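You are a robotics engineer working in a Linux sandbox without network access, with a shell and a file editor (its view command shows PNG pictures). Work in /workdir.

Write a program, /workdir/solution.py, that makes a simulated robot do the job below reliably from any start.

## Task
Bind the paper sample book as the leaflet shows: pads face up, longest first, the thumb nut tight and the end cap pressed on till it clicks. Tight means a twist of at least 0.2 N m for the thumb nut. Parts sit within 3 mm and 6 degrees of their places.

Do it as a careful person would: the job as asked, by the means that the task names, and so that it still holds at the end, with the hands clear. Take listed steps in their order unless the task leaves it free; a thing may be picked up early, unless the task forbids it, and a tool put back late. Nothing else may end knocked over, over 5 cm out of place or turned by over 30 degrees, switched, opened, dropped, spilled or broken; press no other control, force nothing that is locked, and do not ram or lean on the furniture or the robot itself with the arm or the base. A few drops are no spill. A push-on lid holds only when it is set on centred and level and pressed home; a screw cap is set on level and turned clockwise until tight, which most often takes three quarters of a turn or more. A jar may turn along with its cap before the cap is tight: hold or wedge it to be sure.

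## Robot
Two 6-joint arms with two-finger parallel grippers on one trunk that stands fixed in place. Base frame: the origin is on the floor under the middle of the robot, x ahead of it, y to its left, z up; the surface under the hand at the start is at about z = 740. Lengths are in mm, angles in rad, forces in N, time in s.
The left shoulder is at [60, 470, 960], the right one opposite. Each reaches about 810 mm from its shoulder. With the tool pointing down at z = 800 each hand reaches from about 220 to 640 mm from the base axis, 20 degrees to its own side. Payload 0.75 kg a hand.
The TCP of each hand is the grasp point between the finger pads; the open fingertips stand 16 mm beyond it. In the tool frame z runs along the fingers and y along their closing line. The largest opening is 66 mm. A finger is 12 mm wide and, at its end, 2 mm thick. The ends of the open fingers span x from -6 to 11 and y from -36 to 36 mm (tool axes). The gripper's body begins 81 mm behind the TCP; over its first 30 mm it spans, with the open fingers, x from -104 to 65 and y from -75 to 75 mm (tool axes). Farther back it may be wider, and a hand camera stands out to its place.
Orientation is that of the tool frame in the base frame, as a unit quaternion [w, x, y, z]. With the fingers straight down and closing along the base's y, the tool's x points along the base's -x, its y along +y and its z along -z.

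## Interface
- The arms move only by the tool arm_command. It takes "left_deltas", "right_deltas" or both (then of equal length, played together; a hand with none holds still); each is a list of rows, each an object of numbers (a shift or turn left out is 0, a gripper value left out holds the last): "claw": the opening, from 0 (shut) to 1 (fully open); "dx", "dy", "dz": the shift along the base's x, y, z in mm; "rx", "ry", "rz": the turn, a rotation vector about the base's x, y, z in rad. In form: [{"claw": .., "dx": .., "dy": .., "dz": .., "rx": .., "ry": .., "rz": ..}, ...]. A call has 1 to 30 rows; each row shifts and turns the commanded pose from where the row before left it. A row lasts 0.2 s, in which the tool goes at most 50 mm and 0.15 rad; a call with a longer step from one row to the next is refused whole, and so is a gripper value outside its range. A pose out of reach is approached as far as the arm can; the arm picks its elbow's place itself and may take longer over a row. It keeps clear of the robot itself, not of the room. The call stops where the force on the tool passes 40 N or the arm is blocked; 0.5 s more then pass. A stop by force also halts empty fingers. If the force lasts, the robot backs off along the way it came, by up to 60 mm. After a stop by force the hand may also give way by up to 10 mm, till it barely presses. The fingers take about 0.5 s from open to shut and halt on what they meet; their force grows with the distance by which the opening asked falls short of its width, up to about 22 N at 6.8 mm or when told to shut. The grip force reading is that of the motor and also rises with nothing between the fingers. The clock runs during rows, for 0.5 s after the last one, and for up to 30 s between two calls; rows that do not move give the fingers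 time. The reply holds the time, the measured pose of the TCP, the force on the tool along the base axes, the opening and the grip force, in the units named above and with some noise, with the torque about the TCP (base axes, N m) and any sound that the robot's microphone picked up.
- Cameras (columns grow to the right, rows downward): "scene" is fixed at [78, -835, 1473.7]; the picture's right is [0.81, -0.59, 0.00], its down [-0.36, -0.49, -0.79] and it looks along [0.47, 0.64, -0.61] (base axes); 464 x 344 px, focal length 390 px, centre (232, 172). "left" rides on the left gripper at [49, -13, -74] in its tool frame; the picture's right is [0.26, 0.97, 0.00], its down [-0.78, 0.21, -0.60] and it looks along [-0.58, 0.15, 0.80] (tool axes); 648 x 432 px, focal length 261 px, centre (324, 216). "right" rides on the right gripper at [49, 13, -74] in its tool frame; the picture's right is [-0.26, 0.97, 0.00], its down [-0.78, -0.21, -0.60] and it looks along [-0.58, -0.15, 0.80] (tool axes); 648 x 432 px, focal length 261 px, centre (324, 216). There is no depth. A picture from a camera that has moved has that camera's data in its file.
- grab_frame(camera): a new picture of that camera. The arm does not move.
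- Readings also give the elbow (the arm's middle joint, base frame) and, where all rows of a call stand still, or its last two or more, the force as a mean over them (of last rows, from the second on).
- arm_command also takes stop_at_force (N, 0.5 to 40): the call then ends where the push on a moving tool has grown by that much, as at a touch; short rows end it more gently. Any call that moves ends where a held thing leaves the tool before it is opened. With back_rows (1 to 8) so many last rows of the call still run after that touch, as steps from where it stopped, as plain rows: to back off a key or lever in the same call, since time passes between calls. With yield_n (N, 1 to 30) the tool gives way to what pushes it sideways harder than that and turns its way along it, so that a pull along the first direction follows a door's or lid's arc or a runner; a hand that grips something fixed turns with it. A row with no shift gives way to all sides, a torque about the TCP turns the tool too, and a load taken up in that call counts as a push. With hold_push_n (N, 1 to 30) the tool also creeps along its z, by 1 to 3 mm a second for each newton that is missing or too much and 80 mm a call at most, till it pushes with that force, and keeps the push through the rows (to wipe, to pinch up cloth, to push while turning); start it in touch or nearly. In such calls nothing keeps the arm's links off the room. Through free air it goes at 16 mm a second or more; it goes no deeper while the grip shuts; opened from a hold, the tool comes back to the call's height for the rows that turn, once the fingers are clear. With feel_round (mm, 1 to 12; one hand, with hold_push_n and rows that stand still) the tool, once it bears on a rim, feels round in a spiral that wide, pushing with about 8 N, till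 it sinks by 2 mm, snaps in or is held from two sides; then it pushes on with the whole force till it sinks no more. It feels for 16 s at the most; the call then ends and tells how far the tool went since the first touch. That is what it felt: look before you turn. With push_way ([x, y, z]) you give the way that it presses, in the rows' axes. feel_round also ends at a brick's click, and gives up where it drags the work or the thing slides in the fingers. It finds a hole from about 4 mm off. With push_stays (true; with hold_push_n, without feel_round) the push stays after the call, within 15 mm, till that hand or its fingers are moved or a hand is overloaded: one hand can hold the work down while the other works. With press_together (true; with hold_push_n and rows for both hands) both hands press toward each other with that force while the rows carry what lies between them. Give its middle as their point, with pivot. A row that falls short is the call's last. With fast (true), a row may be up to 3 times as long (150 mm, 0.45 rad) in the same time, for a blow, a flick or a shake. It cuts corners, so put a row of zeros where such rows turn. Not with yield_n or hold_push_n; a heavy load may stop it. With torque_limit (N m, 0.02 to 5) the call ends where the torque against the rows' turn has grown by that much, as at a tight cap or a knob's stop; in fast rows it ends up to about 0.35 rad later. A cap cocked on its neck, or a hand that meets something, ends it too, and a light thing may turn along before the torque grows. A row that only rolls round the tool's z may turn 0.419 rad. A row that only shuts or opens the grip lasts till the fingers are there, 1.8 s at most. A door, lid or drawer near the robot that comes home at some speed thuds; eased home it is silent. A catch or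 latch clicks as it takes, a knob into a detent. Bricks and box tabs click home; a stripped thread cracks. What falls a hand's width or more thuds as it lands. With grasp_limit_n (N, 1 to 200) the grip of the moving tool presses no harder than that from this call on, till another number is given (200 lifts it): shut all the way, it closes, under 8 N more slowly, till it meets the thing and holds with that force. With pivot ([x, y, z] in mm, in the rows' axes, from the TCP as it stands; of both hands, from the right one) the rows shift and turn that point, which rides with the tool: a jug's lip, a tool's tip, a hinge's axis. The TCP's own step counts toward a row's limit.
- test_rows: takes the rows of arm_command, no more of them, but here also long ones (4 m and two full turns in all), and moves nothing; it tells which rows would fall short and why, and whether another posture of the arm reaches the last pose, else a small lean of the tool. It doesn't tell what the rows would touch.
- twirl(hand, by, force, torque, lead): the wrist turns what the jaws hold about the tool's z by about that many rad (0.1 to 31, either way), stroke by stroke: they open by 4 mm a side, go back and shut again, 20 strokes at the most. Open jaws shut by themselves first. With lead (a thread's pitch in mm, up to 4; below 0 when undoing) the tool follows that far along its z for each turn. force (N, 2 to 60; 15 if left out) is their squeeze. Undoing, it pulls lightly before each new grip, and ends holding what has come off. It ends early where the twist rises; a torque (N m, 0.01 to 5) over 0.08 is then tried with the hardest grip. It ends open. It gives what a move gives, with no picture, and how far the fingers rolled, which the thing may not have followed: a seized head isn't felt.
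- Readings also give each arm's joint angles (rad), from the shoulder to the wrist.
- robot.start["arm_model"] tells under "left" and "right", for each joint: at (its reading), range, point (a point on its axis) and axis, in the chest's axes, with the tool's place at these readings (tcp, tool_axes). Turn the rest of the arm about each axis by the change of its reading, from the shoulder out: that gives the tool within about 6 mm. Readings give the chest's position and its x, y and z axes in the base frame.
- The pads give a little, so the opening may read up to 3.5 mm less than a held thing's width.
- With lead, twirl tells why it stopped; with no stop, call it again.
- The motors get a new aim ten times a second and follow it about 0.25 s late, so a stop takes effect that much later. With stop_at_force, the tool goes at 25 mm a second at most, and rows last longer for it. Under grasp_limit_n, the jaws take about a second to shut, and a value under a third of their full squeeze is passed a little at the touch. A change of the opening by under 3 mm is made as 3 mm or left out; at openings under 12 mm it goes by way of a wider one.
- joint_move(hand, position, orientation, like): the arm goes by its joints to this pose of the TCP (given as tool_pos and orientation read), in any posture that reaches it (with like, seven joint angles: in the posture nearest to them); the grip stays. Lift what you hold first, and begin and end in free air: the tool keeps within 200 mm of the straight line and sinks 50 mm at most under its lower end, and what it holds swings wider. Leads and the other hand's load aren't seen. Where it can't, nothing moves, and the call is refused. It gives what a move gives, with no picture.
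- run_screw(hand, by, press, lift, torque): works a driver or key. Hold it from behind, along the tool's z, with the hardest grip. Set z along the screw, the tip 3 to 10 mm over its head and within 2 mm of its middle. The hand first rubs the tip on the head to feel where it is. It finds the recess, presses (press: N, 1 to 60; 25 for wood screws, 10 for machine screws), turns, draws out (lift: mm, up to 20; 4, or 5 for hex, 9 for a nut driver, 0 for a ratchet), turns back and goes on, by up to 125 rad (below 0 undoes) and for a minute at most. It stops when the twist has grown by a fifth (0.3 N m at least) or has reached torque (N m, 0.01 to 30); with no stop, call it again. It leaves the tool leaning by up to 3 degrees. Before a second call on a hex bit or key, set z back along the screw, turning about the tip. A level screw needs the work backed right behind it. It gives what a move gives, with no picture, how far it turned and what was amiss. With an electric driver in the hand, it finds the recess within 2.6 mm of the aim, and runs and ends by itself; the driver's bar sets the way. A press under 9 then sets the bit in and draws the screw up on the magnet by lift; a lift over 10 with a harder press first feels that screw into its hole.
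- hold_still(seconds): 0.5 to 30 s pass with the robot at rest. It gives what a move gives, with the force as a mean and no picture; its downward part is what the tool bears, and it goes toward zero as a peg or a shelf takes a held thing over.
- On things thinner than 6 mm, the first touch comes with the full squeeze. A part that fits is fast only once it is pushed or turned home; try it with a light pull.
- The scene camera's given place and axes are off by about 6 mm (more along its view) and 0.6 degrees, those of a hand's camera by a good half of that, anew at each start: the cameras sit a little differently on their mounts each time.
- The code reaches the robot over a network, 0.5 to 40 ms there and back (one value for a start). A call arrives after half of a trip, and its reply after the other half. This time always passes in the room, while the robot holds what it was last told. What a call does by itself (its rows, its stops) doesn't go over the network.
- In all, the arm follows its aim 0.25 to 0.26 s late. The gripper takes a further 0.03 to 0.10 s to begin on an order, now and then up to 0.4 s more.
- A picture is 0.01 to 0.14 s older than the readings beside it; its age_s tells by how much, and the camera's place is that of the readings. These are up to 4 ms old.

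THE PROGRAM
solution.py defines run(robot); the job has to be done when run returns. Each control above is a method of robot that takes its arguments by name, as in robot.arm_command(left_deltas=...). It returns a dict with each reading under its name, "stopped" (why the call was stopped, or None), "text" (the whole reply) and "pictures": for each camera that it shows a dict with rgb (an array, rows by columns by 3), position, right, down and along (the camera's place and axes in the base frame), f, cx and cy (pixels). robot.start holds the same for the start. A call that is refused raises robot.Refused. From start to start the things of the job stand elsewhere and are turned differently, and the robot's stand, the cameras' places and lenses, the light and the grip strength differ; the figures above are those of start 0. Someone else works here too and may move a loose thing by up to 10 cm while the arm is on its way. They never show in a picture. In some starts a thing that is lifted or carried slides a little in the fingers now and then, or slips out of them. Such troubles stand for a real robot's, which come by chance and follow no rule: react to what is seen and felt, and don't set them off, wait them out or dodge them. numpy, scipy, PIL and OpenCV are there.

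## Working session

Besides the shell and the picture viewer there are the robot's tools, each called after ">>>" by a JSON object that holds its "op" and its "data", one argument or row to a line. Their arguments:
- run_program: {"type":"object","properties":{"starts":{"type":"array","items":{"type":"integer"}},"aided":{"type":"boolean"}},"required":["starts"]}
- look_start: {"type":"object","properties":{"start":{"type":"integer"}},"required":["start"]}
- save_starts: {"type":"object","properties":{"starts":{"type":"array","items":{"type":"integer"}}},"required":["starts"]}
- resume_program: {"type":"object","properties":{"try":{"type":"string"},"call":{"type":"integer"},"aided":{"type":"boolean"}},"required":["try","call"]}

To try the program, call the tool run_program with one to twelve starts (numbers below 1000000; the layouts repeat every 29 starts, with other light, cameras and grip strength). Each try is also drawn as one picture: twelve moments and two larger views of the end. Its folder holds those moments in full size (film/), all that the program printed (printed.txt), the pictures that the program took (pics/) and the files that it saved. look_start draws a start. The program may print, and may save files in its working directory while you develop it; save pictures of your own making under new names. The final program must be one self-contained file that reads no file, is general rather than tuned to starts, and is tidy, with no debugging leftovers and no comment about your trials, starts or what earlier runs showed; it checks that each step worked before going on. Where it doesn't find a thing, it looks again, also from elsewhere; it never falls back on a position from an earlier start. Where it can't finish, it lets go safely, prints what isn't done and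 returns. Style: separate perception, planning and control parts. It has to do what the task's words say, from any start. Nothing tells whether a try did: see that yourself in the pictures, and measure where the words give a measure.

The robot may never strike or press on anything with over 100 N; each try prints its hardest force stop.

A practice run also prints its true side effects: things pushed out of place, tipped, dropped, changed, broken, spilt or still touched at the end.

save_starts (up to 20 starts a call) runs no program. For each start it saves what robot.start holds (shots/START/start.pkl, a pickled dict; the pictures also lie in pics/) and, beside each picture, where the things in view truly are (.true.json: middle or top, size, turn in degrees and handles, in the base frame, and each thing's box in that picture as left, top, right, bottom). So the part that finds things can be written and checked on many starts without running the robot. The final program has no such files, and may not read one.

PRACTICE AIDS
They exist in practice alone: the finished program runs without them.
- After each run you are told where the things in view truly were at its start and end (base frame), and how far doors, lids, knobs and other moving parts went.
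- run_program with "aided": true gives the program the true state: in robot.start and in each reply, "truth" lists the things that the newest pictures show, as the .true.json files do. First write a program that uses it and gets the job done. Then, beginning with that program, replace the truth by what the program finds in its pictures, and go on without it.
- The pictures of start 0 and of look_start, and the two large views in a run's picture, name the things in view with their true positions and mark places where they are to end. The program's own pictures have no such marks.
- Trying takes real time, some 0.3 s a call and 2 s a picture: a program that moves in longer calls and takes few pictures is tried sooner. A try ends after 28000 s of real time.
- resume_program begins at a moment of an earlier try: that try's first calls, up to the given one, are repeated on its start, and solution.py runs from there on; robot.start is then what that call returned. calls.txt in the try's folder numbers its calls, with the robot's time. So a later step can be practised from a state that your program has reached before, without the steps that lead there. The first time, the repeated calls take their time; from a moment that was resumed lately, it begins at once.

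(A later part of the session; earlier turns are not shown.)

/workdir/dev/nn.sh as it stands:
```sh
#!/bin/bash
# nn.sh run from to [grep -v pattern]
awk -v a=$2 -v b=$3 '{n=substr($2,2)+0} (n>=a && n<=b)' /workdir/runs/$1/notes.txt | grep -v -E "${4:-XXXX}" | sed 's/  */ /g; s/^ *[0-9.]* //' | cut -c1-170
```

>>> {"op": "run_program", "data": {
  "starts": [23,24,25,26,28,10,13,29,37,32,35,40],
  "aided": true
}}

```text
start 23: the program ran to its end; ended at 955 s after 717 calls; force stops 0; side effects: none; picture: runs/029_start23/film.png
truly, at the start (base frame, mm): sample book stand middle [426.0, -155.0, 797.0], turned 48.0 degrees; white sample pad middle [534.0, 75.0, 755.0], turned -98.0 degrees; pink sample pad middle [663.0, -376.0, 755.0], turned -97.0 degrees; yellow sample pad middle [494.0, -367.0, 755.0], turned -91.0 degrees; blue sample pad middle [617.0, 59.0, 755.0], turned -103.0 degrees; green sample pad middle [450.0, 92.0, 755.0], turned -98.0 degrees; orange sample pad middle [578.0, -372.0, 755.0], turned -97.0 degrees; purple sample pad middle [505.0, 243.0, 755.0], turned -90.0 degrees; cream sample pad middle [407.0, -542.0, 755.0], turned -84.0 degrees; red sample pad middle [675.0, 237.0, 755.0], turned -89.0 degrees; cover board middle [590.0, 240.0, 754.0], turned -89.0 degrees; clamp plate middle [599.0, -246.0, 743.0], turned 144.0 degrees; thumb nut middle [699.0, -257.0, 747.0], turned 20.0 degrees; slat rest middle [534.0, 75.0, 746.0], turned -101.0 degrees; slat rest middle [578.0, -372.0, 746.0], turned -93.0 degrees
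truly, at the end (base frame, mm): sample book stand middle [425.0, -156.0, 797.0], turned 48.0 degrees; white sample pad middle [425.0, -155.0, 757.0], turned 48.0 degrees; pink sample pad middle [422.0, -160.0, 764.0], turned 48.0 degrees; yellow sample pad middle [418.0, -165.0, 771.0], turned 48.0 degrees; blue sample pad middle [414.0, -169.0, 778.0], turned 48.0 degrees; green sample pad middle [411.0, -173.0, 785.0], turned 48.0 degrees; orange sample pad middle [407.0, -176.0, 792.0], turned 48.0 degrees; purple sample pad middle [404.0, -180.0, 799.0], turned 48.0 degrees; cream sample pad middle [399.0, -185.0, 806.0], turned 48.0 degrees; red sample pad middle [396.0, -188.0, 813.0], turned 48.0 degrees; cover board middle [392.0, -192.0, 819.0], turned 48.0 degrees; clamp plate middle [387.0, -198.0, 825.0], turned 48.0 degrees; slat rest middle [496.0, -530.0, 746.0], turned -82.0 degrees; slat rest middle [578.0, -371.0, 746.0], turned -93.0 degrees; green quoin middle [555.0, 740.0, 750.0], turned -95.0 degrees
The book is bound.
cpu 60

start 24: the program ran to its end; ended at 1122 s after 839 calls; force stops 0; side effects: none; picture: runs/029_start24/film.png
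truly, at the start (base frame, mm): sample book stand middle [622.0, -47.0, 797.0], turned 73.0 degrees; white sample pad middle [587.0, 173.0, 755.0], turned -80.0 degrees; pink sample pad middle [602.0, -279.0, 755.0], turned -104.0 degrees; yellow sample pad middle [434.0, -249.0, 755.0], turned -98.0 degrees; blue sample pad middle [671.0, 184.0, 755.0], turned -85.0 degrees; green sample pad middle [502.0, 162.0, 755.0], turned -80.0 degrees; orange sample pad middle [518.0, -264.0, 755.0], turned -104.0 degrees; purple sample pad middle [455.0, 366.0, 755.0], turned -63.0 degrees; cream sample pad middle [406.0, -461.0, 755.0], turned -92.0 degrees; red sample pad middle [609.0, 439.0, 755.0], turned -62.0 degrees; cover board middle [532.0, 403.0, 754.0], turned -62.0 degrees; clamp plate middle [674.0, -486.0, 743.0], turned -18.0 degrees; thumb nut middle [506.0, -84.0, 747.0], turned -6.0 degrees; end cap middle [383.0, -49.0, 748.0], turned -12.0 degrees; slat rest middle [587.0, 173.0, 746.0], turned -83.0 degrees; slat rest middle [532.0, 403.0, 746.0], turned -65.0 degrees
truly, at the end (base frame, mm): sample book stand middle [556.0, -115.0, 797.0], turned 66.0 degrees; white sample pad middle [556.0, -115.0, 757.0], turned 65.0 degrees; pink sample pad middle [553.0, -120.0, 764.0], turned 66.0 degrees; yellow sample pad middle [553.0, -125.0, 771.0], turned 66.0 degrees; blue sample pad middle [549.0, -130.0, 778.0], turned 65.0 degrees; green sample pad middle [548.0, -135.0, 785.0], turned 65.0 degrees; cover board middle [537.0, -159.0, 819.0], turned 66.0 degrees; slat rest middle [491.0, -460.0, 746.0], turned -90.0 degrees; slat rest middle [532.0, 402.0, 746.0], turned -65.0 degrees; slat rest middle [518.0, -264.0, 746.0], turned -100.0 degrees
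The book is bound.
cpu 86

start 25: the program ran to its end; ended at 921 s after 722 calls; force stops 0; side effects: none; picture: runs/029_start25/film.png
truly, at the start (base frame, mm): sample book stand middle [417.0, -205.0, 797.0], turned 115.0 degrees; white sample pad middle [471.0, 2.0, 755.0], turned -85.0 degrees; pink sample pad middle [592.0, -434.0, 755.0], turned -100.0 degrees; yellow sample pad middle [424.0, -415.0, 755.0], turned -94.0 degrees; blue sample pad middle [556.0, 5.0, 755.0], turned -90.0 degrees; green sample pad middle [386.0, 0.0, 755.0], turned -85.0 degrees; orange sample pad middle [508.0, -425.0, 755.0], turned -100.0 degrees; purple sample pad middle [451.0, 250.0, 755.0], turned -90.0 degrees; cream sample pad middle [493.0, -562.0, 755.0], turned -94.0 degrees; red sample pad middle [620.0, 245.0, 755.0], turned -89.0 degrees; cover board middle [536.0, 248.0, 754.0], turned -89.0 degrees; clamp plate middle [625.0, -679.0, 743.0], turned -52.0 degrees; thumb nut middle [647.0, -207.0, 747.0], turned 117.0 degrees; slat rest middle [471.0, 2.0, 746.0], turned -88.0 degrees; slat rest middle [536.0, 248.0, 746.0], turned -92.0 degrees; slat rest middle [508.0, -425.0, 746.0], turned -96.0 degrees
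truly, at the end (base frame, mm): sample book stand middle [418.0, -206.0, 797.0], turned 115.0 degrees; white sample pad middle [418.0, -206.0, 757.0], turned 115.0 degrees; pink sample pad middle [421.0, -211.0, 764.0], turned 115.0 degrees; yellow sample pad middle [423.0, -215.0, 771.0], turned 115.0 degrees; blue sample pad middle [425.0, -221.0, 778.0], turned 115.0 degrees; green sample pad middle [426.0, -226.0, 785.0], turned 117.0 degrees; orange sample pad middle [430.0, -230.0, 792.0], turned 115.0 degrees; purple sample pad middle [432.0, -235.0, 799.0], turned 115.0 degrees; cream sample pad middle [435.0, -240.0, 806.0], turned 115.0 degrees; red sample pad middle [437.0, -246.0, 813.0], turned 116.0 degrees; cover board middle [439.0, -249.0, 819.0], turned 115.0 degrees; clamp plate middle [442.0, -256.0, 825.0], turned 115.0 degrees; slat rest middle [508.0, -425.0, 746.0], turned -96.0 degrees; slat rest middle [578.0, -564.0, 746.0], turned -91.0 degrees; green quoin middle [555.0, 690.0, 750.0], turned -95.0 degrees; slat rest middle [536.0, 248.0, 746.0], turned -92.0 degrees
The book is bound.
cpu 68

start 26: the program ran to its end; ended at 839 s after 658 calls; force stops 0; side effects: none; picture: runs/029_start26/film.png
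truly, at the start (base frame, mm): sample book stand middle [454.0, -70.0, 797.0], turned -89.0 degrees; white sample pad middle [553.0, 147.0, 755.0], turned -75.0 degrees; pink sample pad middle [645.0, -273.0, 755.0], turned -79.0 degrees; yellow sample pad middle [481.0, -318.0, 755.0], turned -73.0 degrees; blue sample pad middle [636.0, 165.0, 755.0], turned -80.0 degrees; green sample pad middle [470.0, 129.0, 755.0], turned -75.0 degrees; orange sample pad middle [563.0, -296.0, 755.0], turned -79.0 degrees; purple sample pad middle [517.0, 317.0, 755.0], turned -82.0 degrees; cream sample pad middle [484.0, -458.0, 755.0], turned -91.0 degrees; red sample pad middle [686.0, 335.0, 755.0], turned -81.0 degrees; cover board middle [601.0, 326.0, 754.0], turned -81.0 degrees; clamp plate middle [367.0, -392.0, 743.0], turned -40.0 degrees; thumb nut middle [546.0, -145.0, 747.0], turned -155.0 degrees; end cap middle [558.0, -97.0, 748.0], turned -137.0 degrees; slat rest middle [553.0, 147.0, 746.0], turned -78.0 degrees; slat rest middle [601.0, 326.0, 746.0], turned -84.0 degrees
truly, at the end (base frame, mm): sample book stand middle [416.0, -19.0, 797.0], turned -75.0 degrees; white sample pad middle [415.0, -19.0, 757.0], turned -75.0 degrees; pink sample pad middle [415.0, -13.0, 764.0], turned -75.0 degrees; yellow sample pad middle [413.0, -8.0, 771.0], turned -75.0 degrees; blue sample pad middle [412.0, -4.0, 778.0], turned -76.0 degrees; green sample pad middle [411.0, 2.0, 785.0], turned -75.0 degrees; orange sample pad middle [409.0, 8.0, 792.0], turned -75.0 degrees; purple sample pad middle [407.0, 13.0, 799.0], turned -75.0 degrees; cream sample pad middle [406.0, 19.0, 806.0], turned -75.0 degrees; red sample pad middle [404.0, 23.0, 813.0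], turned -76.0 degrees; cover board middle [403.0, 28.0, 819.0], turned -75.0 degrees; clamp plate middle [401.0, 34.0, 825.0], turned -75.0 degrees; thumb nut middle [398.0, 49.0, 835.0], turned -140.0 degrees; end cap middle [398.0, 49.0, 853.0], turned 172.0 degrees; slat rest middle [566.0, -456.0, 746.0], turned -89.0 degrees; slat rest middle [563.0, -296.0, 746.0], turned -75.0 degrees
The book is bound.
cpu 56

start 28: the program ran to its end; ended at 1190 s after 804 calls; force stops 1, the hardest at 40 N; side effects: none; picture: runs/029_start28/film.png
truly, at the start (base frame, mm): sample book stand middle [439.0, -171.0, 797.0], turned 170.0 degrees; white sample pad middle [502.0, 59.0, 755.0], turned -108.0 degrees; pink sample pad middle [676.0, -358.0, 755.0], turned -101.0 degrees; yellow sample pad middle [508.0, -338.0, 755.0], turned -95.0 degrees; blue sample pad middle [582.0, 28.0, 755.0], turned -113.0 degrees; green sample pad middle [423.0, 89.0, 755.0], turned -108.0 degrees; orange sample pad middle [592.0, -348.0, 755.0], turned -101.0 degrees; purple sample pad middle [385.0, 295.0, 755.0], turned -107.0 degrees; cream sample pad middle [393.0, -507.0, 755.0], turned -104.0 degrees; red sample pad middle [546.0, 239.0, 755.0], turned -106.0 degrees; cover board middle [465.0, 267.0, 754.0], turned -106.0 degrees; clamp plate middle [321.0, -334.0, 743.0], turned 91.0 degrees; thumb nut middle [581.0, -128.0, 747.0], turned -96.0 degrees; end cap middle [416.0, -88.0, 748.0], turned 98.0 degrees; slat rest middle [592.0, -348.0, 746.0], turned -97.0 degrees; slat rest middle [476.0, -525.0, 746.0], turned -102.0 degrees
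truly, at the end (base frame, mm): sample book stand middle [436.0, -171.0, 797.0], turned 169.0 degrees; white sample pad middle [436.0, -171.0, 757.0], turned 169.0 degrees; pink sample pad middle [442.0, -172.0, 764.0], turned 169.0 degrees; yellow sample pad middle [447.0, -174.0, 771.0], turned 169.0 degrees; blue sample pad middle [452.0, -175.0, 778.0], turned 169.0 degrees; green sample pad middle [458.0, -175.0, 785.0], turned 169.0 degrees; orange sample pad middle [464.0, -176.0, 792.0], turned 169.0 degrees; purple sample pad middle [469.0, -178.0, 799.0], turned 169.0 degrees; cream sample pad middle [474.0, -178.0, 806.0], turned 169.0 degrees; red sample pad middle [478.0, -180.0, 813.0], turned 169.0 degrees; cover board middle [483.0, -181.0, 818.0], turned 171.0 degrees; clamp plate middle [490.0, -182.0, 824.0], turned 171.0 degrees; thumb nut middle [584.0, -123.0, 747.0], turned -96.0 degrees; end cap middle [416.0, -88.0, 748.0], turned 98.0 degrees; slat rest middle [484.0, -527.0, 746.0], turned -103.0 degrees; slat rest middle [465.0, 267.0, 746.0], turned -109.0 degrees
Stopped, because the thumb nut would not go on. Not done: thumb nut, end cap.
cpu 214

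start 10: the program ran to its end; ended at 1062 s after 783 calls; force stops 2, the hardest at 40 N; side effects: none; picture: runs/029_start10/film.png
truly, at the start (base frame, mm): sample book stand middle [350.0, -144.0, 797.0], turned -96.0 degrees; white sample pad middle [476.0, 30.0, 755.0], turned -96.0 degrees; pink sample pad middle [604.0, -354.0, 755.0], turned -99.0 degrees; yellow sample pad middle [435.0, -338.0, 755.0], turned -93.0 degrees; blue sample pad middle [560.0, 17.0, 755.0], turned -101.0 degrees; green sample pad middle [392.0, 44.0, 755.0], turned -96.0 degrees; orange sample pad middle [519.0, -346.0, 755.0], turned -99.0 degrees; purple sample pad middle [526.0, 204.0, 755.0], turned -93.0 degrees; cream sample pad middle [490.0, -540.0, 755.0], turned -112.0 degrees; red sample pad middle [695.0, 191.0, 755.0], turned -92.0 degrees; cover board middle [610.0, 198.0, 754.0], turned -92.0 degrees; clamp plate middle [572.0, -175.0, 743.0], turned -113.0 degrees; thumb nut middle [628.0, -86.0, 747.0], turned 166.0 degrees; slat rest middle [476.0, 30.0, 746.0], turned -99.0 degrees; slat rest middle [519.0, -346.0, 746.0], turned -95.0 degrees; slat rest middle [610.0, 198.0, 746.0], turned -95.0 degrees
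truly, at the end (base frame, mm): sample book stand middle [345.0, -122.0, 797.0], turned -102.0 degrees; white sample pad middle [345.0, -122.0, 757.0], turned -101.0 degrees; pink sample pad middle [347.0, -116.0, 764.0], turned -101.0 degrees; yellow sample pad middle [347.0, -111.0, 771.0], turned -102.0 degrees; blue sample pad middle [348.0, -105.0, 778.0], turned -102.0 degrees; green sample pad middle [349.0, -100.0, 785.0], turned -102.0 degrees; orange sample pad middle [350.0, -94.0, 792.0], turned -102.0 degrees; purple sample pad middle [352.0, -89.0, 799.0], turned -102.0 degrees; cream sample pad middle [352.0, -84.0, 806.0], turned -101.0 degrees; red sample pad middle [354.0, -78.0, 813.0], turned -102.0 degrees; cover board middle [355.0, -73.0, 819.0], turned -101.0 degrees; clamp plate middle [356.0, -66.0, 825.0], turned 78.0 degrees; thumb nut middle [359.0, -53.0, 835.0], turned -168.0 degrees; slat rest middle [519.0, -346.0, 746.0], turned -95.0 degrees; slat rest middle [569.0, -568.0, 746.0], turned -110.0 degrees; green quoin middle [555.0, 740.0, 750.0], turned -95.0 degrees
The book is bound.
cpu 65

start 13: the program ran to its end; ended at 1013 s after 765 calls; force stops 0; side effects: none; picture: runs/029_start13/film.png
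truly, at the start (base frame, mm): sample book stand middle [513.0, -78.0, 797.0], turned -9.0 degrees; white sample pad middle [482.0, 90.0, 755.0], turned -91.0 degrees; pink sample pad middle [599.0, -334.0, 755.0], turned -89.0 degrees; yellow sample pad middle [430.0, -348.0, 755.0], turned -83.0 degrees; blue sample pad middle [567.0, 85.0, 755.0], turned -96.0 degrees; green sample pad middle [398.0, 96.0, 755.0], turned -91.0 degrees; orange sample pad middle [515.0, -341.0, 755.0], turned -89.0 degrees; purple sample pad middle [555.0, 264.0, 755.0], turned -92.0 degrees; cream sample pad middle [446.0, -595.0, 755.0], turned -76.0 degrees; red sample pad middle [724.0, 253.0, 755.0], turned -91.0 degrees; cover board middle [640.0, 258.0, 754.0], turned -91.0 degrees; clamp plate middle [609.0, -524.0, 755.0], turned 138.0 degrees; thumb nut middle [692.0, -185.0, 747.0], turned 65.0 degrees; end cap middle [524.0, -469.0, 748.0], turned 61.0 degrees; slat rest middle [482.0, 90.0, 746.0], turned -94.0 degrees; slat rest middle [515.0, -341.0, 746.0], turned -85.0 degrees
truly, at the end (base frame, mm): sample book stand middle [511.0, -80.0, 797.0], turned -7.0 degrees; white sample pad middle [511.0, -80.0, 757.0], turned -7.0 degrees; pink sample pad middle [506.0, -80.0, 764.0], turned -7.0 degrees; yellow sample pad middle [501.0, -79.0, 771.0], turned -7.0 degrees; blue sample pad middle [496.0, -77.0, 778.0], turned -7.0 degrees; green sample pad middle [489.0, -77.0, 785.0], turned -7.0 degrees; orange sample pad middle [484.0, -76.0, 792.0], turned -7.0 degrees; purple sample pad middle [478.0, -75.0, 799.0], turned -7.0 degrees; cream sample pad middle [473.0, -75.0, 806.0], turned -7.0 degrees; red sample pad middle [468.0, -75.0, 813.0], turned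 -7.0 degrees; cover board middle [463.0, -74.0, 819.0], turned -7.0 degrees; clamp plate middle [456.0, -73.0, 825.0], turned 173.0 degrees; slat rest middle [527.0, -571.0, 746.0], turned -74.0 degrees; slat rest middle [515.0, -341.0, 746.0], turned -85.0 degrees; green quoin middle [555.0, 740.0, 750.0], turned -95.0 degrees
The book is bound.
cpu 71

start 29: the program ran to its end; ended at 953 s after 760 calls; force stops 0; side effects: none; picture: runs/029_start29/film.png
truly, at the start (base frame, mm): sample book stand middle [445.0, -106.0, 797.0], turned 80.0 degrees; white sample pad middle [470.0, 132.0, 755.0], turned -74.0 degrees; pink sample pad middle [675.0, -292.0, 755.0], turned -92.0 degrees; yellow sample pad middle [505.0, -299.0, 755.0], turned -86.0 degrees; blue sample pad middle [553.0, 151.0, 755.0], turned -79.0 degrees; green sample pad middle [388.0, 113.0, 755.0], turned -74.0 degrees; orange sample pad middle [590.0, -295.0, 755.0], turned -92.0 degrees; purple sample pad middle [582.0, 341.0, 755.0], turned -96.0 degrees; cream sample pad middle [457.0, -491.0, 755.0], turned -93.0 degrees; red sample pad middle [751.0, 317.0, 755.0], turned -95.0 degrees; cover board middle [667.0, 329.0, 754.0], turned -95.0 degrees; clamp plate middle [548.0, -567.0, 743.0], turned -32.0 degrees; thumb nut middle [603.0, -183.0, 747.0], turned 75.0 degrees; end cap middle [425.0, -283.0, 748.0], turned -155.0 degrees; slat rest middle [470.0, 132.0, 746.0], turned -77.0 degrees; slat rest middle [590.0, -295.0, 746.0], turned -88.0 degrees
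truly, at the end (base frame, mm): sample book stand middle [444.0, -106.0, 797.0], turned 78.0 degrees; white sample pad middle [444.0, -106.0, 757.0], turned 78.0 degrees; pink sample pad middle [443.0, -111.0, 764.0], turned 78.0 degrees; yellow sample pad middle [441.0, -117.0, 771.0], turned 78.0 degrees; blue sample pad middle [441.0, -123.0, 778.0], turned 78.0 degrees; green sample pad middle [439.0, -127.0, 785.0], turned 78.0 degrees; orange sample pad middle [438.0, -133.0, 792.0], turned 77.0 degrees; purple sample pad middle [436.0, -139.0, 799.0], turned 78.0 degrees; cream sample pad middle [436.0, -144.0, 806.0], turned 78.0 degrees; red sample pad middle [435.0, -149.0, 813.0], turned 78.0 degrees; cover board middle [433.0, -154.0, 819.0], turned 78.0 degrees; slat rest middle [539.0, -493.0, 746.0], turned -91.0 degrees
The book is bound.
cpu 75

start 37: the program ran to its end; ended at 1019 s after 770 calls; force stops 0; side effects: none; picture: runs/029_start37/film.png
truly, at the start (base frame, mm): sample book stand middle [385.0, -135.0, 797.0], turned 135.0 degrees; white sample pad middle [555.0, 50.0, 755.0], turned -85.0 degrees; pink sample pad middle [674.0, -346.0, 755.0], turned -95.0 degrees; yellow sample pad middle [504.0, -342.0, 755.0], turned -89.0 degrees; blue sample pad middle [640.0, 53.0, 755.0], turned -90.0 degrees; green sample pad middle [470.0, 47.0, 755.0], turned -85.0 degrees; orange sample pad middle [589.0, -344.0, 755.0], turned -95.0 degrees; purple sample pad middle [447.0, 210.0, 755.0], turned -93.0 degrees; cream sample pad middle [561.0, -525.0, 755.0], turned -111.0 degrees; red sample pad middle [617.0, 196.0, 755.0], turned -92.0 degrees; cover board middle [532.0, 203.0, 754.0], turned -92.0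 degrees; clamp plate middle [349.0, -327.0, 743.0], turned -31.0 degrees; thumb nut middle [626.0, -119.0, 747.0], turned -23.0 degrees; end cap middle [631.0, -196.0, 748.0], turned -51.0 degrees; slat rest middle [555.0, 50.0, 746.0], turned -88.0 degrees; slat rest middle [532.0, 203.0, 746.0], turned -95.0 degrees
truly, at the end (base frame, mm): sample book stand middle [385.0, -137.0, 797.0], turned 134.0 degrees; white sample pad middle [386.0, -137.0, 757.0], turned 134.0 degrees; pink sample pad middle [390.0, -141.0, 764.0], turned 134.0 degrees; yellow sample pad middle [393.0, -145.0, 771.0], turned 134.0 degrees; blue sample pad middle [397.0, -148.0, 778.0], turned 134.0 degrees; green sample pad middle [401.0, -152.0, 785.0], turned 134.0 degrees; orange sample pad middle [405.0, -156.0, 792.0], turned 134.0 degrees; purple sample pad middle [409.0, -160.0, 799.0], turned 134.0 degrees; cream sample pad middle [412.0, -165.0, 806.0], turned 134.0 degrees; red sample pad middle [416.0, -169.0, 813.0], turned 134.0 degrees; cover board middle [420.0, -172.0, 819.0], turned 134.0 degrees; clamp plate middle [424.0, -176.0, 825.0], turned -46.0 degrees; thumb nut middle [434.0, -187.0, 835.0], turned 70.0 degrees; end cap middle [434.0, -187.0, 853.0], turned 140.0 degrees; green quoin middle [555.0, 690.0, 750.0], turned -95.0 degrees; slat rest middle [589.0, -344.0, 746.0], turned -91.0 degrees
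The book is bound.
cpu 93

start 32: the program ran to its end; ended at 966 s after 762 calls; force stops 0; side effects: none; picture: runs/029_start32/film.png
truly, at the start (base frame, mm): sample book stand middle [565.0, -16.0, 797.0], turned -178.0 degrees; white sample pad middle [471.0, 169.0, 755.0], turned -69.0 degrees; pink sample pad middle [657.0, -236.0, 755.0], turned -107.0 degrees; yellow sample pad middle [492.0, -199.0, 755.0], turned -101.0 degrees; blue sample pad middle [552.0, 195.0, 755.0], turned -74.0 degrees; green sample pad middle [390.0, 142.0, 755.0], turned -69.0 degrees; orange sample pad middle [574.0, -217.0, 755.0], turned -107.0 degrees; purple sample pad middle [420.0, 453.0, 755.0], turned -117.0 degrees; cream sample pad middle [553.0, -411.0, 755.0], turned -85.0 degrees; red sample pad middle [569.0, 371.0, 755.0], turned -116.0 degrees; cover board middle [494.0, 412.0, 754.0], turned -116.0 degrees; clamp plate middle [334.0, -486.0, 743.0], turned 75.0 degrees; thumb nut middle [328.0, 5.0, 747.0], turned 41.0 degrees; end cap middle [576.0, 49.0, 748.0], turned -115.0 degrees; slat rest middle [471.0, 169.0, 746.0], turned -72.0 degrees; slat rest middle [574.0, -217.0, 746.0], turned -103.0 degrees
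truly, at the end (base frame, mm): sample book stand middle [374.0, -68.0, 797.0], turned -179.0 degrees; white sample pad middle [373.0, -68.0, 757.0], turned -179.0 degrees; pink sample pad middle [379.0, -69.0, 764.0], turned -179.0 degrees; yellow sample pad middle [385.0, -68.0, 771.0], turned -179.0 degrees; blue sample pad middle [391.0, -68.0, 778.0], turned -179.0 degrees; green sample pad middle [396.0, -68.0, 785.0], turned -179.0 degrees; orange sample pad middle [402.0, -67.0, 792.0], turned -180.0 degrees; purple sample pad middle [407.0, -68.0, 799.0], turned -179.0 degrees; cream sample pad middle [412.0, -68.0, 806.0], turned -179.0 degrees; red sample pad middle [418.0, -68.0, 813.0], turned -179.0 degrees; cover board middle [423.0, -68.0, 819.0], turned -179.0 degrees; clamp plate middle [429.0, -68.0, 825.0], turned -179.0 degrees; thumb nut middle [444.0, -67.0, 835.0], turned 119.0 degrees; end cap middle [444.0, -67.0, 853.0], turned -56.0 degrees; slat rest middle [499.0, 408.0, 746.0], turned -120.0 degrees; slat rest middle [637.0, -401.0, 746.0], turned -83.0 degrees
The book is bound.
cpu 60

start 35: the program ran to its end; ended at 1175 s after 923 calls; force stops 0; side effects: none; picture: runs/029_start35/film.png
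truly, at the start (base frame, mm): sample book stand middle [562.0, 43.0, 797.0], turned 1.0 degrees; white sample pad middle [595.0, 197.0, 755.0], turned -85.0 degrees; pink sample pad middle [609.0, -182.0, 755.0], turned -80.0 degrees; yellow sample pad middle [444.0, -223.0, 755.0], turned -74.0 degrees; blue sample pad middle [680.0, 201.0, 755.0], turned -90.0 degrees; green sample pad middle [510.0, 193.0, 755.0], turned -85.0 degrees; orange sample pad middle [526.0, -203.0, 755.0], turned -80.0 degrees; purple sample pad middle [483.0, 398.0, 755.0], turned -102.0 degrees; cream sample pad middle [515.0, -444.0, 755.0], turned -73.0 degrees; red sample pad middle [647.0, 356.0, 755.0], turned -101.0 degrees; cover board middle [565.0, 377.0, 754.0], turned -101.0 degrees; clamp plate middle [634.0, -442.0, 750.0], turned -163.0 degrees; thumb nut middle [456.0, -44.0, 747.0], turned -64.0 degrees; end cap middle [395.0, 8.0, 748.0], turned -32.0 degrees; slat rest middle [526.0, -203.0, 746.0], turned -76.0 degrees; slat rest middle [595.0, 197.0, 746.0], turned -88.0 degrees
truly, at the end (base frame, mm): sample book stand middle [507.0, 73.0, 797.0], turned -9.0 degrees; white sample pad middle [507.0, 72.0, 757.0], turned -9.0 degrees; pink sample pad middle [502.0, 74.0, 764.0], turned -9.0 degrees; yellow sample pad middle [497.0, 74.0, 771.0], turned -9.0 degrees; blue sample pad middle [491.0, 76.0, 778.0], turned -9.0 degrees; green sample pad middle [485.0, 76.0, 785.0], turned -9.0 degrees; orange sample pad middle [481.0, 77.0, 792.0], turned -9.0 degrees; purple sample pad middle [474.0, 78.0, 799.0], turned -8.0 degrees; cream sample pad middle [469.0, 79.0, 806.0], turned -8.0 degrees; red sample pad middle [464.0, 79.0, 813.0], turned -9.0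 degrees; cover board middle [458.0, 80.0, 819.0], turned -9.0 degrees; clamp plate middle [452.0, 80.0, 825.0], turned 171.0 degrees; thumb nut middle [438.0, 83.0, 835.0], turned -169.0 degrees; end cap middle [438.0, 83.0, 853.0], turned -55.0 degrees; slat rest middle [569.0, 376.0, 746.0], turned -104.0 degrees; slat rest middle [594.0, -416.0, 746.0], turned -71.0 degrees
The book is bound.
cpu 117

start 40: the program ran to its end; ended at 926 s after 701 calls; force stops 1, the hardest at 40 N; side effects: none; picture: runs/029_start40/film.png
truly, at the start (base frame, mm): sample book stand middle [415.0, -20.0, 797.0], turned 168.0 degrees; white sample pad middle [547.0, 178.0, 755.0], turned -93.0 degrees; pink sample pad middle [646.0, -266.0, 755.0], turned -102.0 degrees; yellow sample pad middle [478.0, -241.0, 755.0], turned -96.0 degrees; blue sample pad middle [631.0, 169.0, 755.0], turned -98.0 degrees; green sample pad middle [462.0, 188.0, 755.0], turned -93.0 degrees; orange sample pad middle [562.0, -254.0, 755.0], turned -102.0 degrees; purple sample pad middle [447.0, 340.0, 755.0], turned -79.0 degrees; cream sample pad middle [546.0, -412.0, 755.0], turned -89.0 degrees; red sample pad middle [615.0, 367.0, 755.0], turned -78.0 degrees; cover board middle [531.0, 353.0, 754.0], turned -78.0 degrees; clamp plate middle [328.0, -237.0, 743.0], turned -148.0 degrees; thumb nut middle [611.0, -89.0, 747.0], turned -153.0 degrees; end cap middle [631.0, -36.0, 748.0], turned 134.0 degrees; slat rest middle [547.0, 178.0, 746.0], turned -96.0 degrees; slat rest middle [562.0, -254.0, 746.0], turned -98.0 degrees
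truly, at the end (base frame, mm): sample book stand middle [366.0, -50.0, 797.0], turned 151.0 degrees; white sample pad middle [367.0, -50.0, 757.0], turned 151.0 degrees; pink sample pad middle [371.0, -53.0, 764.0], turned 151.0 degrees; yellow sample pad middle [375.0, -56.0, 771.0], turned 151.0 degrees; blue sample pad middle [381.0, -58.0, 778.0], turned 151.0 degrees; green sample pad middle [385.0, -61.0, 785.0], turned 151.0 degrees; orange sample pad middle [390.0, -64.0, 792.0], turned 151.0 degrees; purple sample pad middle [395.0, -66.0, 799.0], turned 151.0 degrees; cream sample pad middle [399.0, -69.0, 806.0], turned 151.0 degrees; red sample pad middle [404.0, -73.0, 813.0], turned 151.0 degrees; cover board middle [408.0, -75.0, 819.0], turned 151.0 degrees; clamp plate middle [415.0, -78.0, 825.0], turned 151.0 degrees; thumb nut middle [427.0, -85.0, 835.0], turned 5.0 degrees; end cap middle [427.0, -85.0, 853.0], turned -60.0 degrees; slat rest middle [534.0, 355.0, 746.0], turned -81.0 degrees; slat rest middle [627.0, -407.0, 746.0], turned -87.0 degrees
The book is bound.
cpu 51
```

```bash
cd /workdir/dev; python3 sm.py 029
```

```text
029_start10 1060.0 OK The book is bound. | cpu 65
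     blu#170:slid0mm6deg; ora#218:T stand[ 350. -144.  797.  -96.    0.]->[ 348. -123.  797. -104.    0.]; pur#291:miss95; pur#291:feel_round; red#329:pull; red#350:T cover[404. 333. 756.  91.   1.]->[403. 334. 746.  90.   0.]; red#352:pull; red#367:pull; red#382:pull; red#397:pull; red#412:pull; red#427:pull; red#442:pull; red#457:pull; red#472:pull; red#486:pull; red#500:pull; red#538:miss95; red#538:feel_round; thu#655:miss95; thu#655:feel_round
029_start13 1010.9 OK The book is bound. | cpu 71
     pin#116:slid0mm7deg; pin#123:miss95; pin#123:feel_round; yel#152:miss95; yel#152:feel_round; blu#211:miss68; pur#347:miss95; pur#347:feel_round; cre#380:miss95; cre#380:feel_round; red#389:pull; red#413:T cover[313. -72. 749. -89.   0.]->[313. -72. 742. -89.   0.]; red#414:pull; red#453:pull; red#458:pull; red#476:pick3; red#493:pick4; red#499: stopped in row 5 (right hand): the held thing left the tool; the commanded p; red#499:recover; red#506:pick5; red#520:miss95; red#520:feel_round
029_start23 953.7 OK The book is bound. | cpu 60
     whi#61:slid4mm0deg; blu#167:pull; gre#273:miss95; gre#273:feel_round; pur#345:slid1mm4deg; red#390:pull; red#410:T cover[338. -27. 753. -91.   0.]->[339. -28. 745. -90.   0.]; red#412:pull; red#448:pick3; cov#494:miss68; cov#497:miss68; cla#526:miss95; cla#526:feel_round; end#710:miss95; end#710:feel_round
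029_start24 1120.1 OK The book is bound. | cpu 86
     whi#50:drag_stand; whi#61:T stand[622. -47. 797.  73.   0.]->[ 559. -110.  797.   67.    0.]; whi#111:sweep; whi#146:miss95; whi#146:feel_round; yel#229:miss95; yel#229:feel_round; blu#241:pull; gre#318:joint_move stopped (left hand): the held thing left the tool; the commanded pose is now ; gre#318:recover; gre#333:pick3; gre#341:pick4; gre#363:pick5; pur#472:pick3; pur#489:miss68; pur#492:miss68; cre#531:miss68; red#575:slid1mm8deg; red#580:miss95; red#580:feel_round; cov#602:slid3mm1deg; cla#653:slid4mm1deg; cla#681:miss95; cla#681:feel_round
029_start25 919.1 OK The book is bound. | cpu 68
     pur#309:pull; red#426:sweep; red#455:miss95; red#455:feel_round
029_start26 836.5 OK The book is bound. | cpu 56
     whi#51:drag_stand; whi#60:T stand[454. -70. 797. -89.   0.]->[431. -38. 797. -81.   0.]; whi#61:T stand[431. -38. 797. -81.   0.]->[418. -24. 797. -77.   0.]; whi#89:miss95; whi#89:feel_round; pin#98:pull; pin#118:T orange[ 331. -240.  753.   90.    0.]->[ 330. -238.  744.   90.    1.]; pin#120:pull; pin#156:miss68; pin#159:miss68; pin#162:miss68; red#348:pull; red#366:T cover[ 358.  285.  755. -150.    1.]->[ 357.  287.  744. -150.    1.]; red#368:pull
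029_start28 1187.6 BAD thumb[-65.9 -75.4 -88. ]y0t0.0 end[ 105.7  -77.7 -105. ]y0t0.0 Stopped, because the thumb nut would not go on. Not done: thumb nut, end cap. | cpu 214
     whi#90:miss68; yel#179:miss68; blu#230:miss95; blu#230:feel_round; pur#365:miss95; pur#365:feel_round; cre#397:miss95; cre#397:feel_round; red#447:miss95; red#447:feel_round; cla#525:miss95; cla#525:feel_round; thu#543:pull; thu#569:pull; thu#579: stopped in row 4 (right hand): the force on the tool passed its limit at 40 ; thu#592:sweep; thu#599:pull; thu#622:pull; thu#643:pull; thu#666:pull; thu#693:pull; thu#719:pull; thu#741:pull; thu#764:sweep; thu#776:pull
029_start29 951.5 OK The book is bound. | cpu 75
     whi#90:miss68; pin#99:pull; pin#119:T orange[ 331. -364.  754.  -30.    1.]->[ 327. -364.  745.  -30.    0.]; pin#121:pull; gre#290:pick3; red#427:pull; red#432:pull; red#440:T cover[667. 329. 754. -95.   0.]->[620. 332. 754. -96.   0.]; red#441:T cover[620. 332. 754. -96.   0.]->[613. 332. 754. -96.   0.]; red#446:pull; red#467:pull; red#508:pick3; end#753:miss95; end#753:feel_round
029_start32 964.0 OK The book is bound. | cpu 60
     whi#52:drag_stand; whi#60:T stand[ 565.  -16.  797. -178.    0.]->[ 389.  -57.  797. -176.    0.]; whi#61:T stand[ 389.  -57.  797. -176.    0.]->[ 373.  -65.  797. -177.    0.]; cov#533:miss68; thu#596:miss95; thu#596:feel_round; thu#598:slid3mm0deg
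029_start35 1173.1 OK The book is bound. | cpu 117
     whi#51:drag_stand; whi#58:T stand[562.  43. 797.   1.   0.]->[514.  70. 797.  -7.   0.]; whi#79:joint_move stopped (left hand): the held thing left the tool; the commanded pose is now ; whi#79:recover; whi#103:slid0mm4deg; whi#107:miss68; pin#116:pull; pin#151:slid5mm1deg; yel#230:miss68; blu#239:pull; blu#255:pull; blu#275: stopped in row 4 (left hand): the held thing left the tool; the commanded po; blu#275:recover; blu#279:pull; ora#398:miss68; ora#401:miss68; ora#404:miss68; ora#407:miss68; ora#410:miss68; red#501:pull; red#517:pull; red#546:joint_move stopped (left hand): the held thing left the tool; the commanded pose is now ; red#546:recover; red#564:joint_move stopped (left hand): the held thing left the tool; the commanded pose is now ; red#564:recover; red#568:pull; red#587:pick3; red#612:pick4
029_start37 1016.8 OK The book is bound. | cpu 93
     pin#97:pull; pin#118:T orange[ 374. -481.  755.  -30.    0.]->[ 371. -480.  744.  -30.    0.]; pin#120:pull; blu#196:pull; blu#207:T green[470.  47. 755. -85.   0.]->[434.  45. 755. -84.   0.]; pur#394:miss68; cov#494:joint_move stopped (left hand): the held thing left the tool; the commanded pose is now ; cov#494:recover; cov#527:pick3; end#763:miss95; end#763:feel_round
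029_start40 924.5 OK The book is bound. | cpu 51
     whi#51:drag_stand; whi#58:T stand[415. -20. 797. 168.   0.]->[386. -34. 797. 162.   0.]; whi#59:T stand[386. -34. 797. 162.   0.]->[370. -41. 797. 158.   0.]; yel#174:miss95; yel#174:feel_round; blu#183:pull; pur#333:miss95; pur#333:feel_round; cre#368:miss95; cre#368:feel_round; cla#485:miss68; end#691:miss95; end#691:feel_round
```

```bash
cd /workdir/dev; ./nn.sh 029_start28 535 625 'turn' | head -150
```

```text
#537 < move R (492.3,-173.9,872.1 y-0.0 s0.0) [ 1.44 0.56 5. 0.36 -0.65 0.1 ] [-2.00 -0.30 4.30]
#538 < observe r stand sh0.81 sc1.00 sp0.04 mk0.97 (510.8,-176.3,753.8 y170.2 s0.0)
#538 < on_stand clamp [-0.88 -0.44 68.44 -0.14 0.47 0.22]
#538 < check_seat True
#538 checkpoint thumb
#538 > bind thumb
#538 > inspect R thumb (576.8,-115.4,761.3 y146.9 s34.4)
#542 < move R (568.0,-139.0,813.0 y60.0 s17.2) [-0.54 -0.01 0.12 0.07 0.05 0.16] [-19.80 -10.80 2.30]
#543 < observe r thumb sh1.00 sc0.93 sp0.09 mk1.00 (583.8,-119.9,739.9 y36.5 s0.0)
#543 < inspect pic
#543 > pull thumb []
#543 > inspect R thumb (584.6,-120.3,771.5 y153.8 s22.9)
#546 < observe r thumb sh1.00 sc0.97 sp0.06 mk1.00 (583.8,-119.9,739.9 y35.5 s0.0)
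#546 < inspect pic
#546 < pull pull[right (584.6,-120.3,771.5 y153.8 s22.9) [-83.14 48. 0. ] None]
#550 < move R (584.6,-120.3,796.5 y153.8 s22.9) [ 0.51 1.11 -1.1 0.11 0.16 -0. ] [-26.10 -22.50 2.20]
#551 < move R (584.6,-120.3,779.5 y153.8 s22.9) [-0.85 1.04 0.71 0.17 0.4 0.01] [5.50 5.70 4.70]
#552 < move R (584.6,-120.3,768.5 y153.8 s22.9) [-1.37 1.04 4.03 0.08 -0.03 0.07] [-22.50 -17.80 10.00]
#552 > haul R (501.5,-72.3,762.5 y153.8 s22.9)
#553 < move R (501.5,-72.3,762.5 y153.8 s22.9) [ 0.06 -0.84 -3.73 -0.12 0.17 0.16] [19.70 23.10 -8.50]
#554 < move R (501.6,-73.1,788.7 y154.0 s22.8) [-0.58 0.32 -4.7 -0.23 0.46 -0.07] [1.00 1.40 -8.20]
#554 > inspect R thumb
#559 < move R (500.7,-96.5,813.0 y90.0 s17.2) [ 0.35 1.77 3.78 0.28 -0.68 0.1 ] [-2.50 -2.80 4.50]
#565 < move R (472.8,-71.9,922.6 y180.0 s0.0) [ 0.84 -0.17 -1.07 -0.12 -0.05 0.16] [-24.90 -23.20 -6.90]
#566 < observe r thumb sh1.00 sc1.00 sp0.13 mk1.00 (585.9,-120.2,740.0 y72.3 s0.0)
#566 < inspect pic
#566 > inspect R thumb (578.9,-115.7,761.4 y147.3 s34.4)
#569 < observe r thumb sh1.00 sc1.00 sp0.09 mk1.00 (584.7,-119.9,740.0 y78.0 s0.0)
#569 < inspect pic
#569 > pull thumb []
#569 > inspect R thumb (584.8,-120.7,771.6 y-86.2 s28.6)
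#572 < move R (560.1,-120.3,863.1 y-0.0 s17.2) [ 0.53 0.36 0.6 0.15 -0.04 0.02] [-21.00 -17.40 -0.10]
#573 < observe r thumb sh1.00 sc0.98 sp0.09 mk1.00 (584.7,-119.9,740.0 y76.4 s0.0)
#573 < inspect pic
#573 < observe r end sh1.00 sc1.00 sp0.01 mk0.97 (417.2,-81.2,740.0 y-0.0 s0.0)
#573 < observe r stand sh0.54 sc0.93 sp0.06 mk0.91 (510.7,-176.6,753.8 y170.3 s0.0)
#573 < pull pull[right (584.9,-120.0,771.6 y-86.2 s28.6) [-76.21 44. 0. ] None]
#576 < move R (584.9,-120.0,796.6 y-86.2 s28.6) [ 1.18 -0.62 -0.75 -0.2 -0.23 -0.12] [-22.90 -9.90 3.40]
#577 < move R (584.9,-120.0,779.6 y-86.2 s28.6) [ 0.09 -1.34 -2.89 -0.56 0.11 -0.15] [-8.60 -4.40 5.00]
#578 < move R (584.9,-120.0,768.6 y-86.2 s28.6) [ 1.03 0.79 4.73 0.49 -0.37 -0.03] [9.40 4.40 8.00]
#578 > haul R (508.7,-76.0,762.6 y-86.2 s28.6)
#579 ! arm_command stopped in row 4 (right hand): the force on the tool passed its limit at 40 N (the readings are from after the stop); the commanded pose is now the mea
#579 T stand [ 439. -171. 797. 170. 0.] -> [ 436. -171. 797. 169. 0.]
#579 T white [ 439. -170. 757. 170. 0.] -> [ 436. -171. 757. 169. 0.]
#579 T pink [ 444. -171. 764. 170. 0.] -> [ 442. -172. 764. 169. 0.]
#579 T yellow [ 450. -173. 771. 170. 0.] -> [ 447. -174. 771. 169. 0.]
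#579 T blue [ 455. -174. 778. 170. 0.] -> [ 452. -175. 778. 169. 0.]
#579 T green [ 461. -174. 785. 170. 0.] -> [ 458. -175. 785. 169. 0.]
#579 T orange [ 466. -176. 792. 170. 0.] -> [ 464. -177. 792. 170. 0.]
#579 T purple [ 471. -177. 799. 170. 0.] -> [ 468. -178. 799. 169. 0.]
#579 T cream [ 477. -177. 806. 170. 0.] -> [ 475. -178. 806. 169. 0.]
#579 T red [ 483. -179. 813. 170. 0.] -> [ 480. -180. 813. 169. 0.]
#579 T cover [ 487. -179. 818. 170. 0.] -> [ 485. -180. 818. 169. 0.]
#579 T clamp [ 494. -180. 824. 170. 0.] -> [ 492. -182. 824. 169. 0.]
#579 < move R (508.7,-76.0,762.6 y-86.2 s28.6) [ 78.96 -42.43 20.18 1.28 -1.57 -0.7 ] [-27.70 -12.30 4.20]
#581 < move R (587.6,-118.4,812.7 y-86.0 s29.9) [-1.32 -0.07 -4.78 -0.12 0.44 0.4 ] [4.90 2.20 -8.00]
#581 > inspect R thumb
#591 < move R (508.6,-99.8,923.1 y90.0 s17.2) [-0.21 1.25 4.76 0.92 -0.51 0.5 ] [4.50 3.90 6.20]
#592 > sweep [thumb] 0.00
#596 < observe l end sh1.00 sc1.00 sp0.01 mk0.96 (417.2,-81.1,740.0 y-1.1 s0.0)
#599 < observe l thumb sh1.00 sc1.00 sp0.10 mk1.00 (585.3,-120.2,740.0 y39.2 s0.0)
#599 < observe l end sh1.00 sc1.00 sp0.02 mk0.95 (417.2,-81.1,740.0 y-1.4 s0.0)
#599 > pull thumb []
#600 > inspect R thumb (584.5,-120.6,771.6 y-86.2 s28.6)
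#602 < move R (559.8,-120.2,863.1 y-0.0 s17.2) [-0.99 2.09 2.17 0.59 -0.02 0.35] [-7.70 -6.80 2.80]
#603 < observe r thumb sh1.00 sc0.97 sp0.11 mk1.00 (584.4,-119.3,740.0 y43.1 s0.0)
#603 < inspect pic
#603 < observe r end sh1.00 sc1.00 sp0.01 mk0.98 (417.2,-81.1,740.0 y-1.7 s0.0)
#603 < observe r stand sh0.53 sc0.94 sp0.03 mk1.00 (510.4,-176.8,753.8 y170.3 s0.0)
#603 < pull pull[right (585.3,-118.8,771.6 y153.9 s22.9) [-69.28 40. 0. ] None]
#606 < move R (585.3,-118.8,796.6 y153.9 s22.9) [-1.17 1.68 0.93 0.41 0.51 0.34] [-22.10 -19.70 3.00]
#607 < move R (585.3,-118.8,779.6 y153.9 s22.9) [-3.33 0.23 -3.92 -0.1 1.19 0.66] [-12.90 -10.00 3.70]
#608 < move R (585.3,-118.8,768.6 y153.9 s22.9) [-0.77 2.73 3.62 0.59 0.25 0.33] [-8.20 -7.80 5.00]
#608 > haul R (516.0,-78.8,762.6 y153.9 s22.9)
#609 T thumb [ 582. -128. 747. -96. 0.] -> [ 584. -123. 747. -96. 0.]
#609 < move R (516.0,-78.8,762.6 y153.9 s22.9) [-2.38 -0.76 -4.51 0.01 0.73 0.08] [21.90 23.60 -7.40]
#610 < move R (513.6,-79.5,788.1 y154.1 s22.3) [-2.55 -0.04 -6.24 0.12 0.79 -0.11] [2.40 2.60 -8.70]
#610 > inspect R thumb
#615 < move R (515.1,-103.0,813.1 y90.0 s17.2) [ 1.03 1.04 2.73 0.41 -0.44 0.01] [4.10 3.10 5.30]
#622 < observe r thumb sh0.77 sc0.87 sp0.09 mk1.00 (586.4,-113.8,740.0 y73.6 s0.0)
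#622 < inspect pic
#622 > pull thumb []
#622 > inspect R thumb (582.5,-111.9,771.0 y154.1 s40.1)
#625 < move R (572.1,-134.2,813.1 y60.0 s17.2) [-0.31 0.29 2.77 0.35 -0.15 0.27] [-11.60 -7.90 3.50]
```

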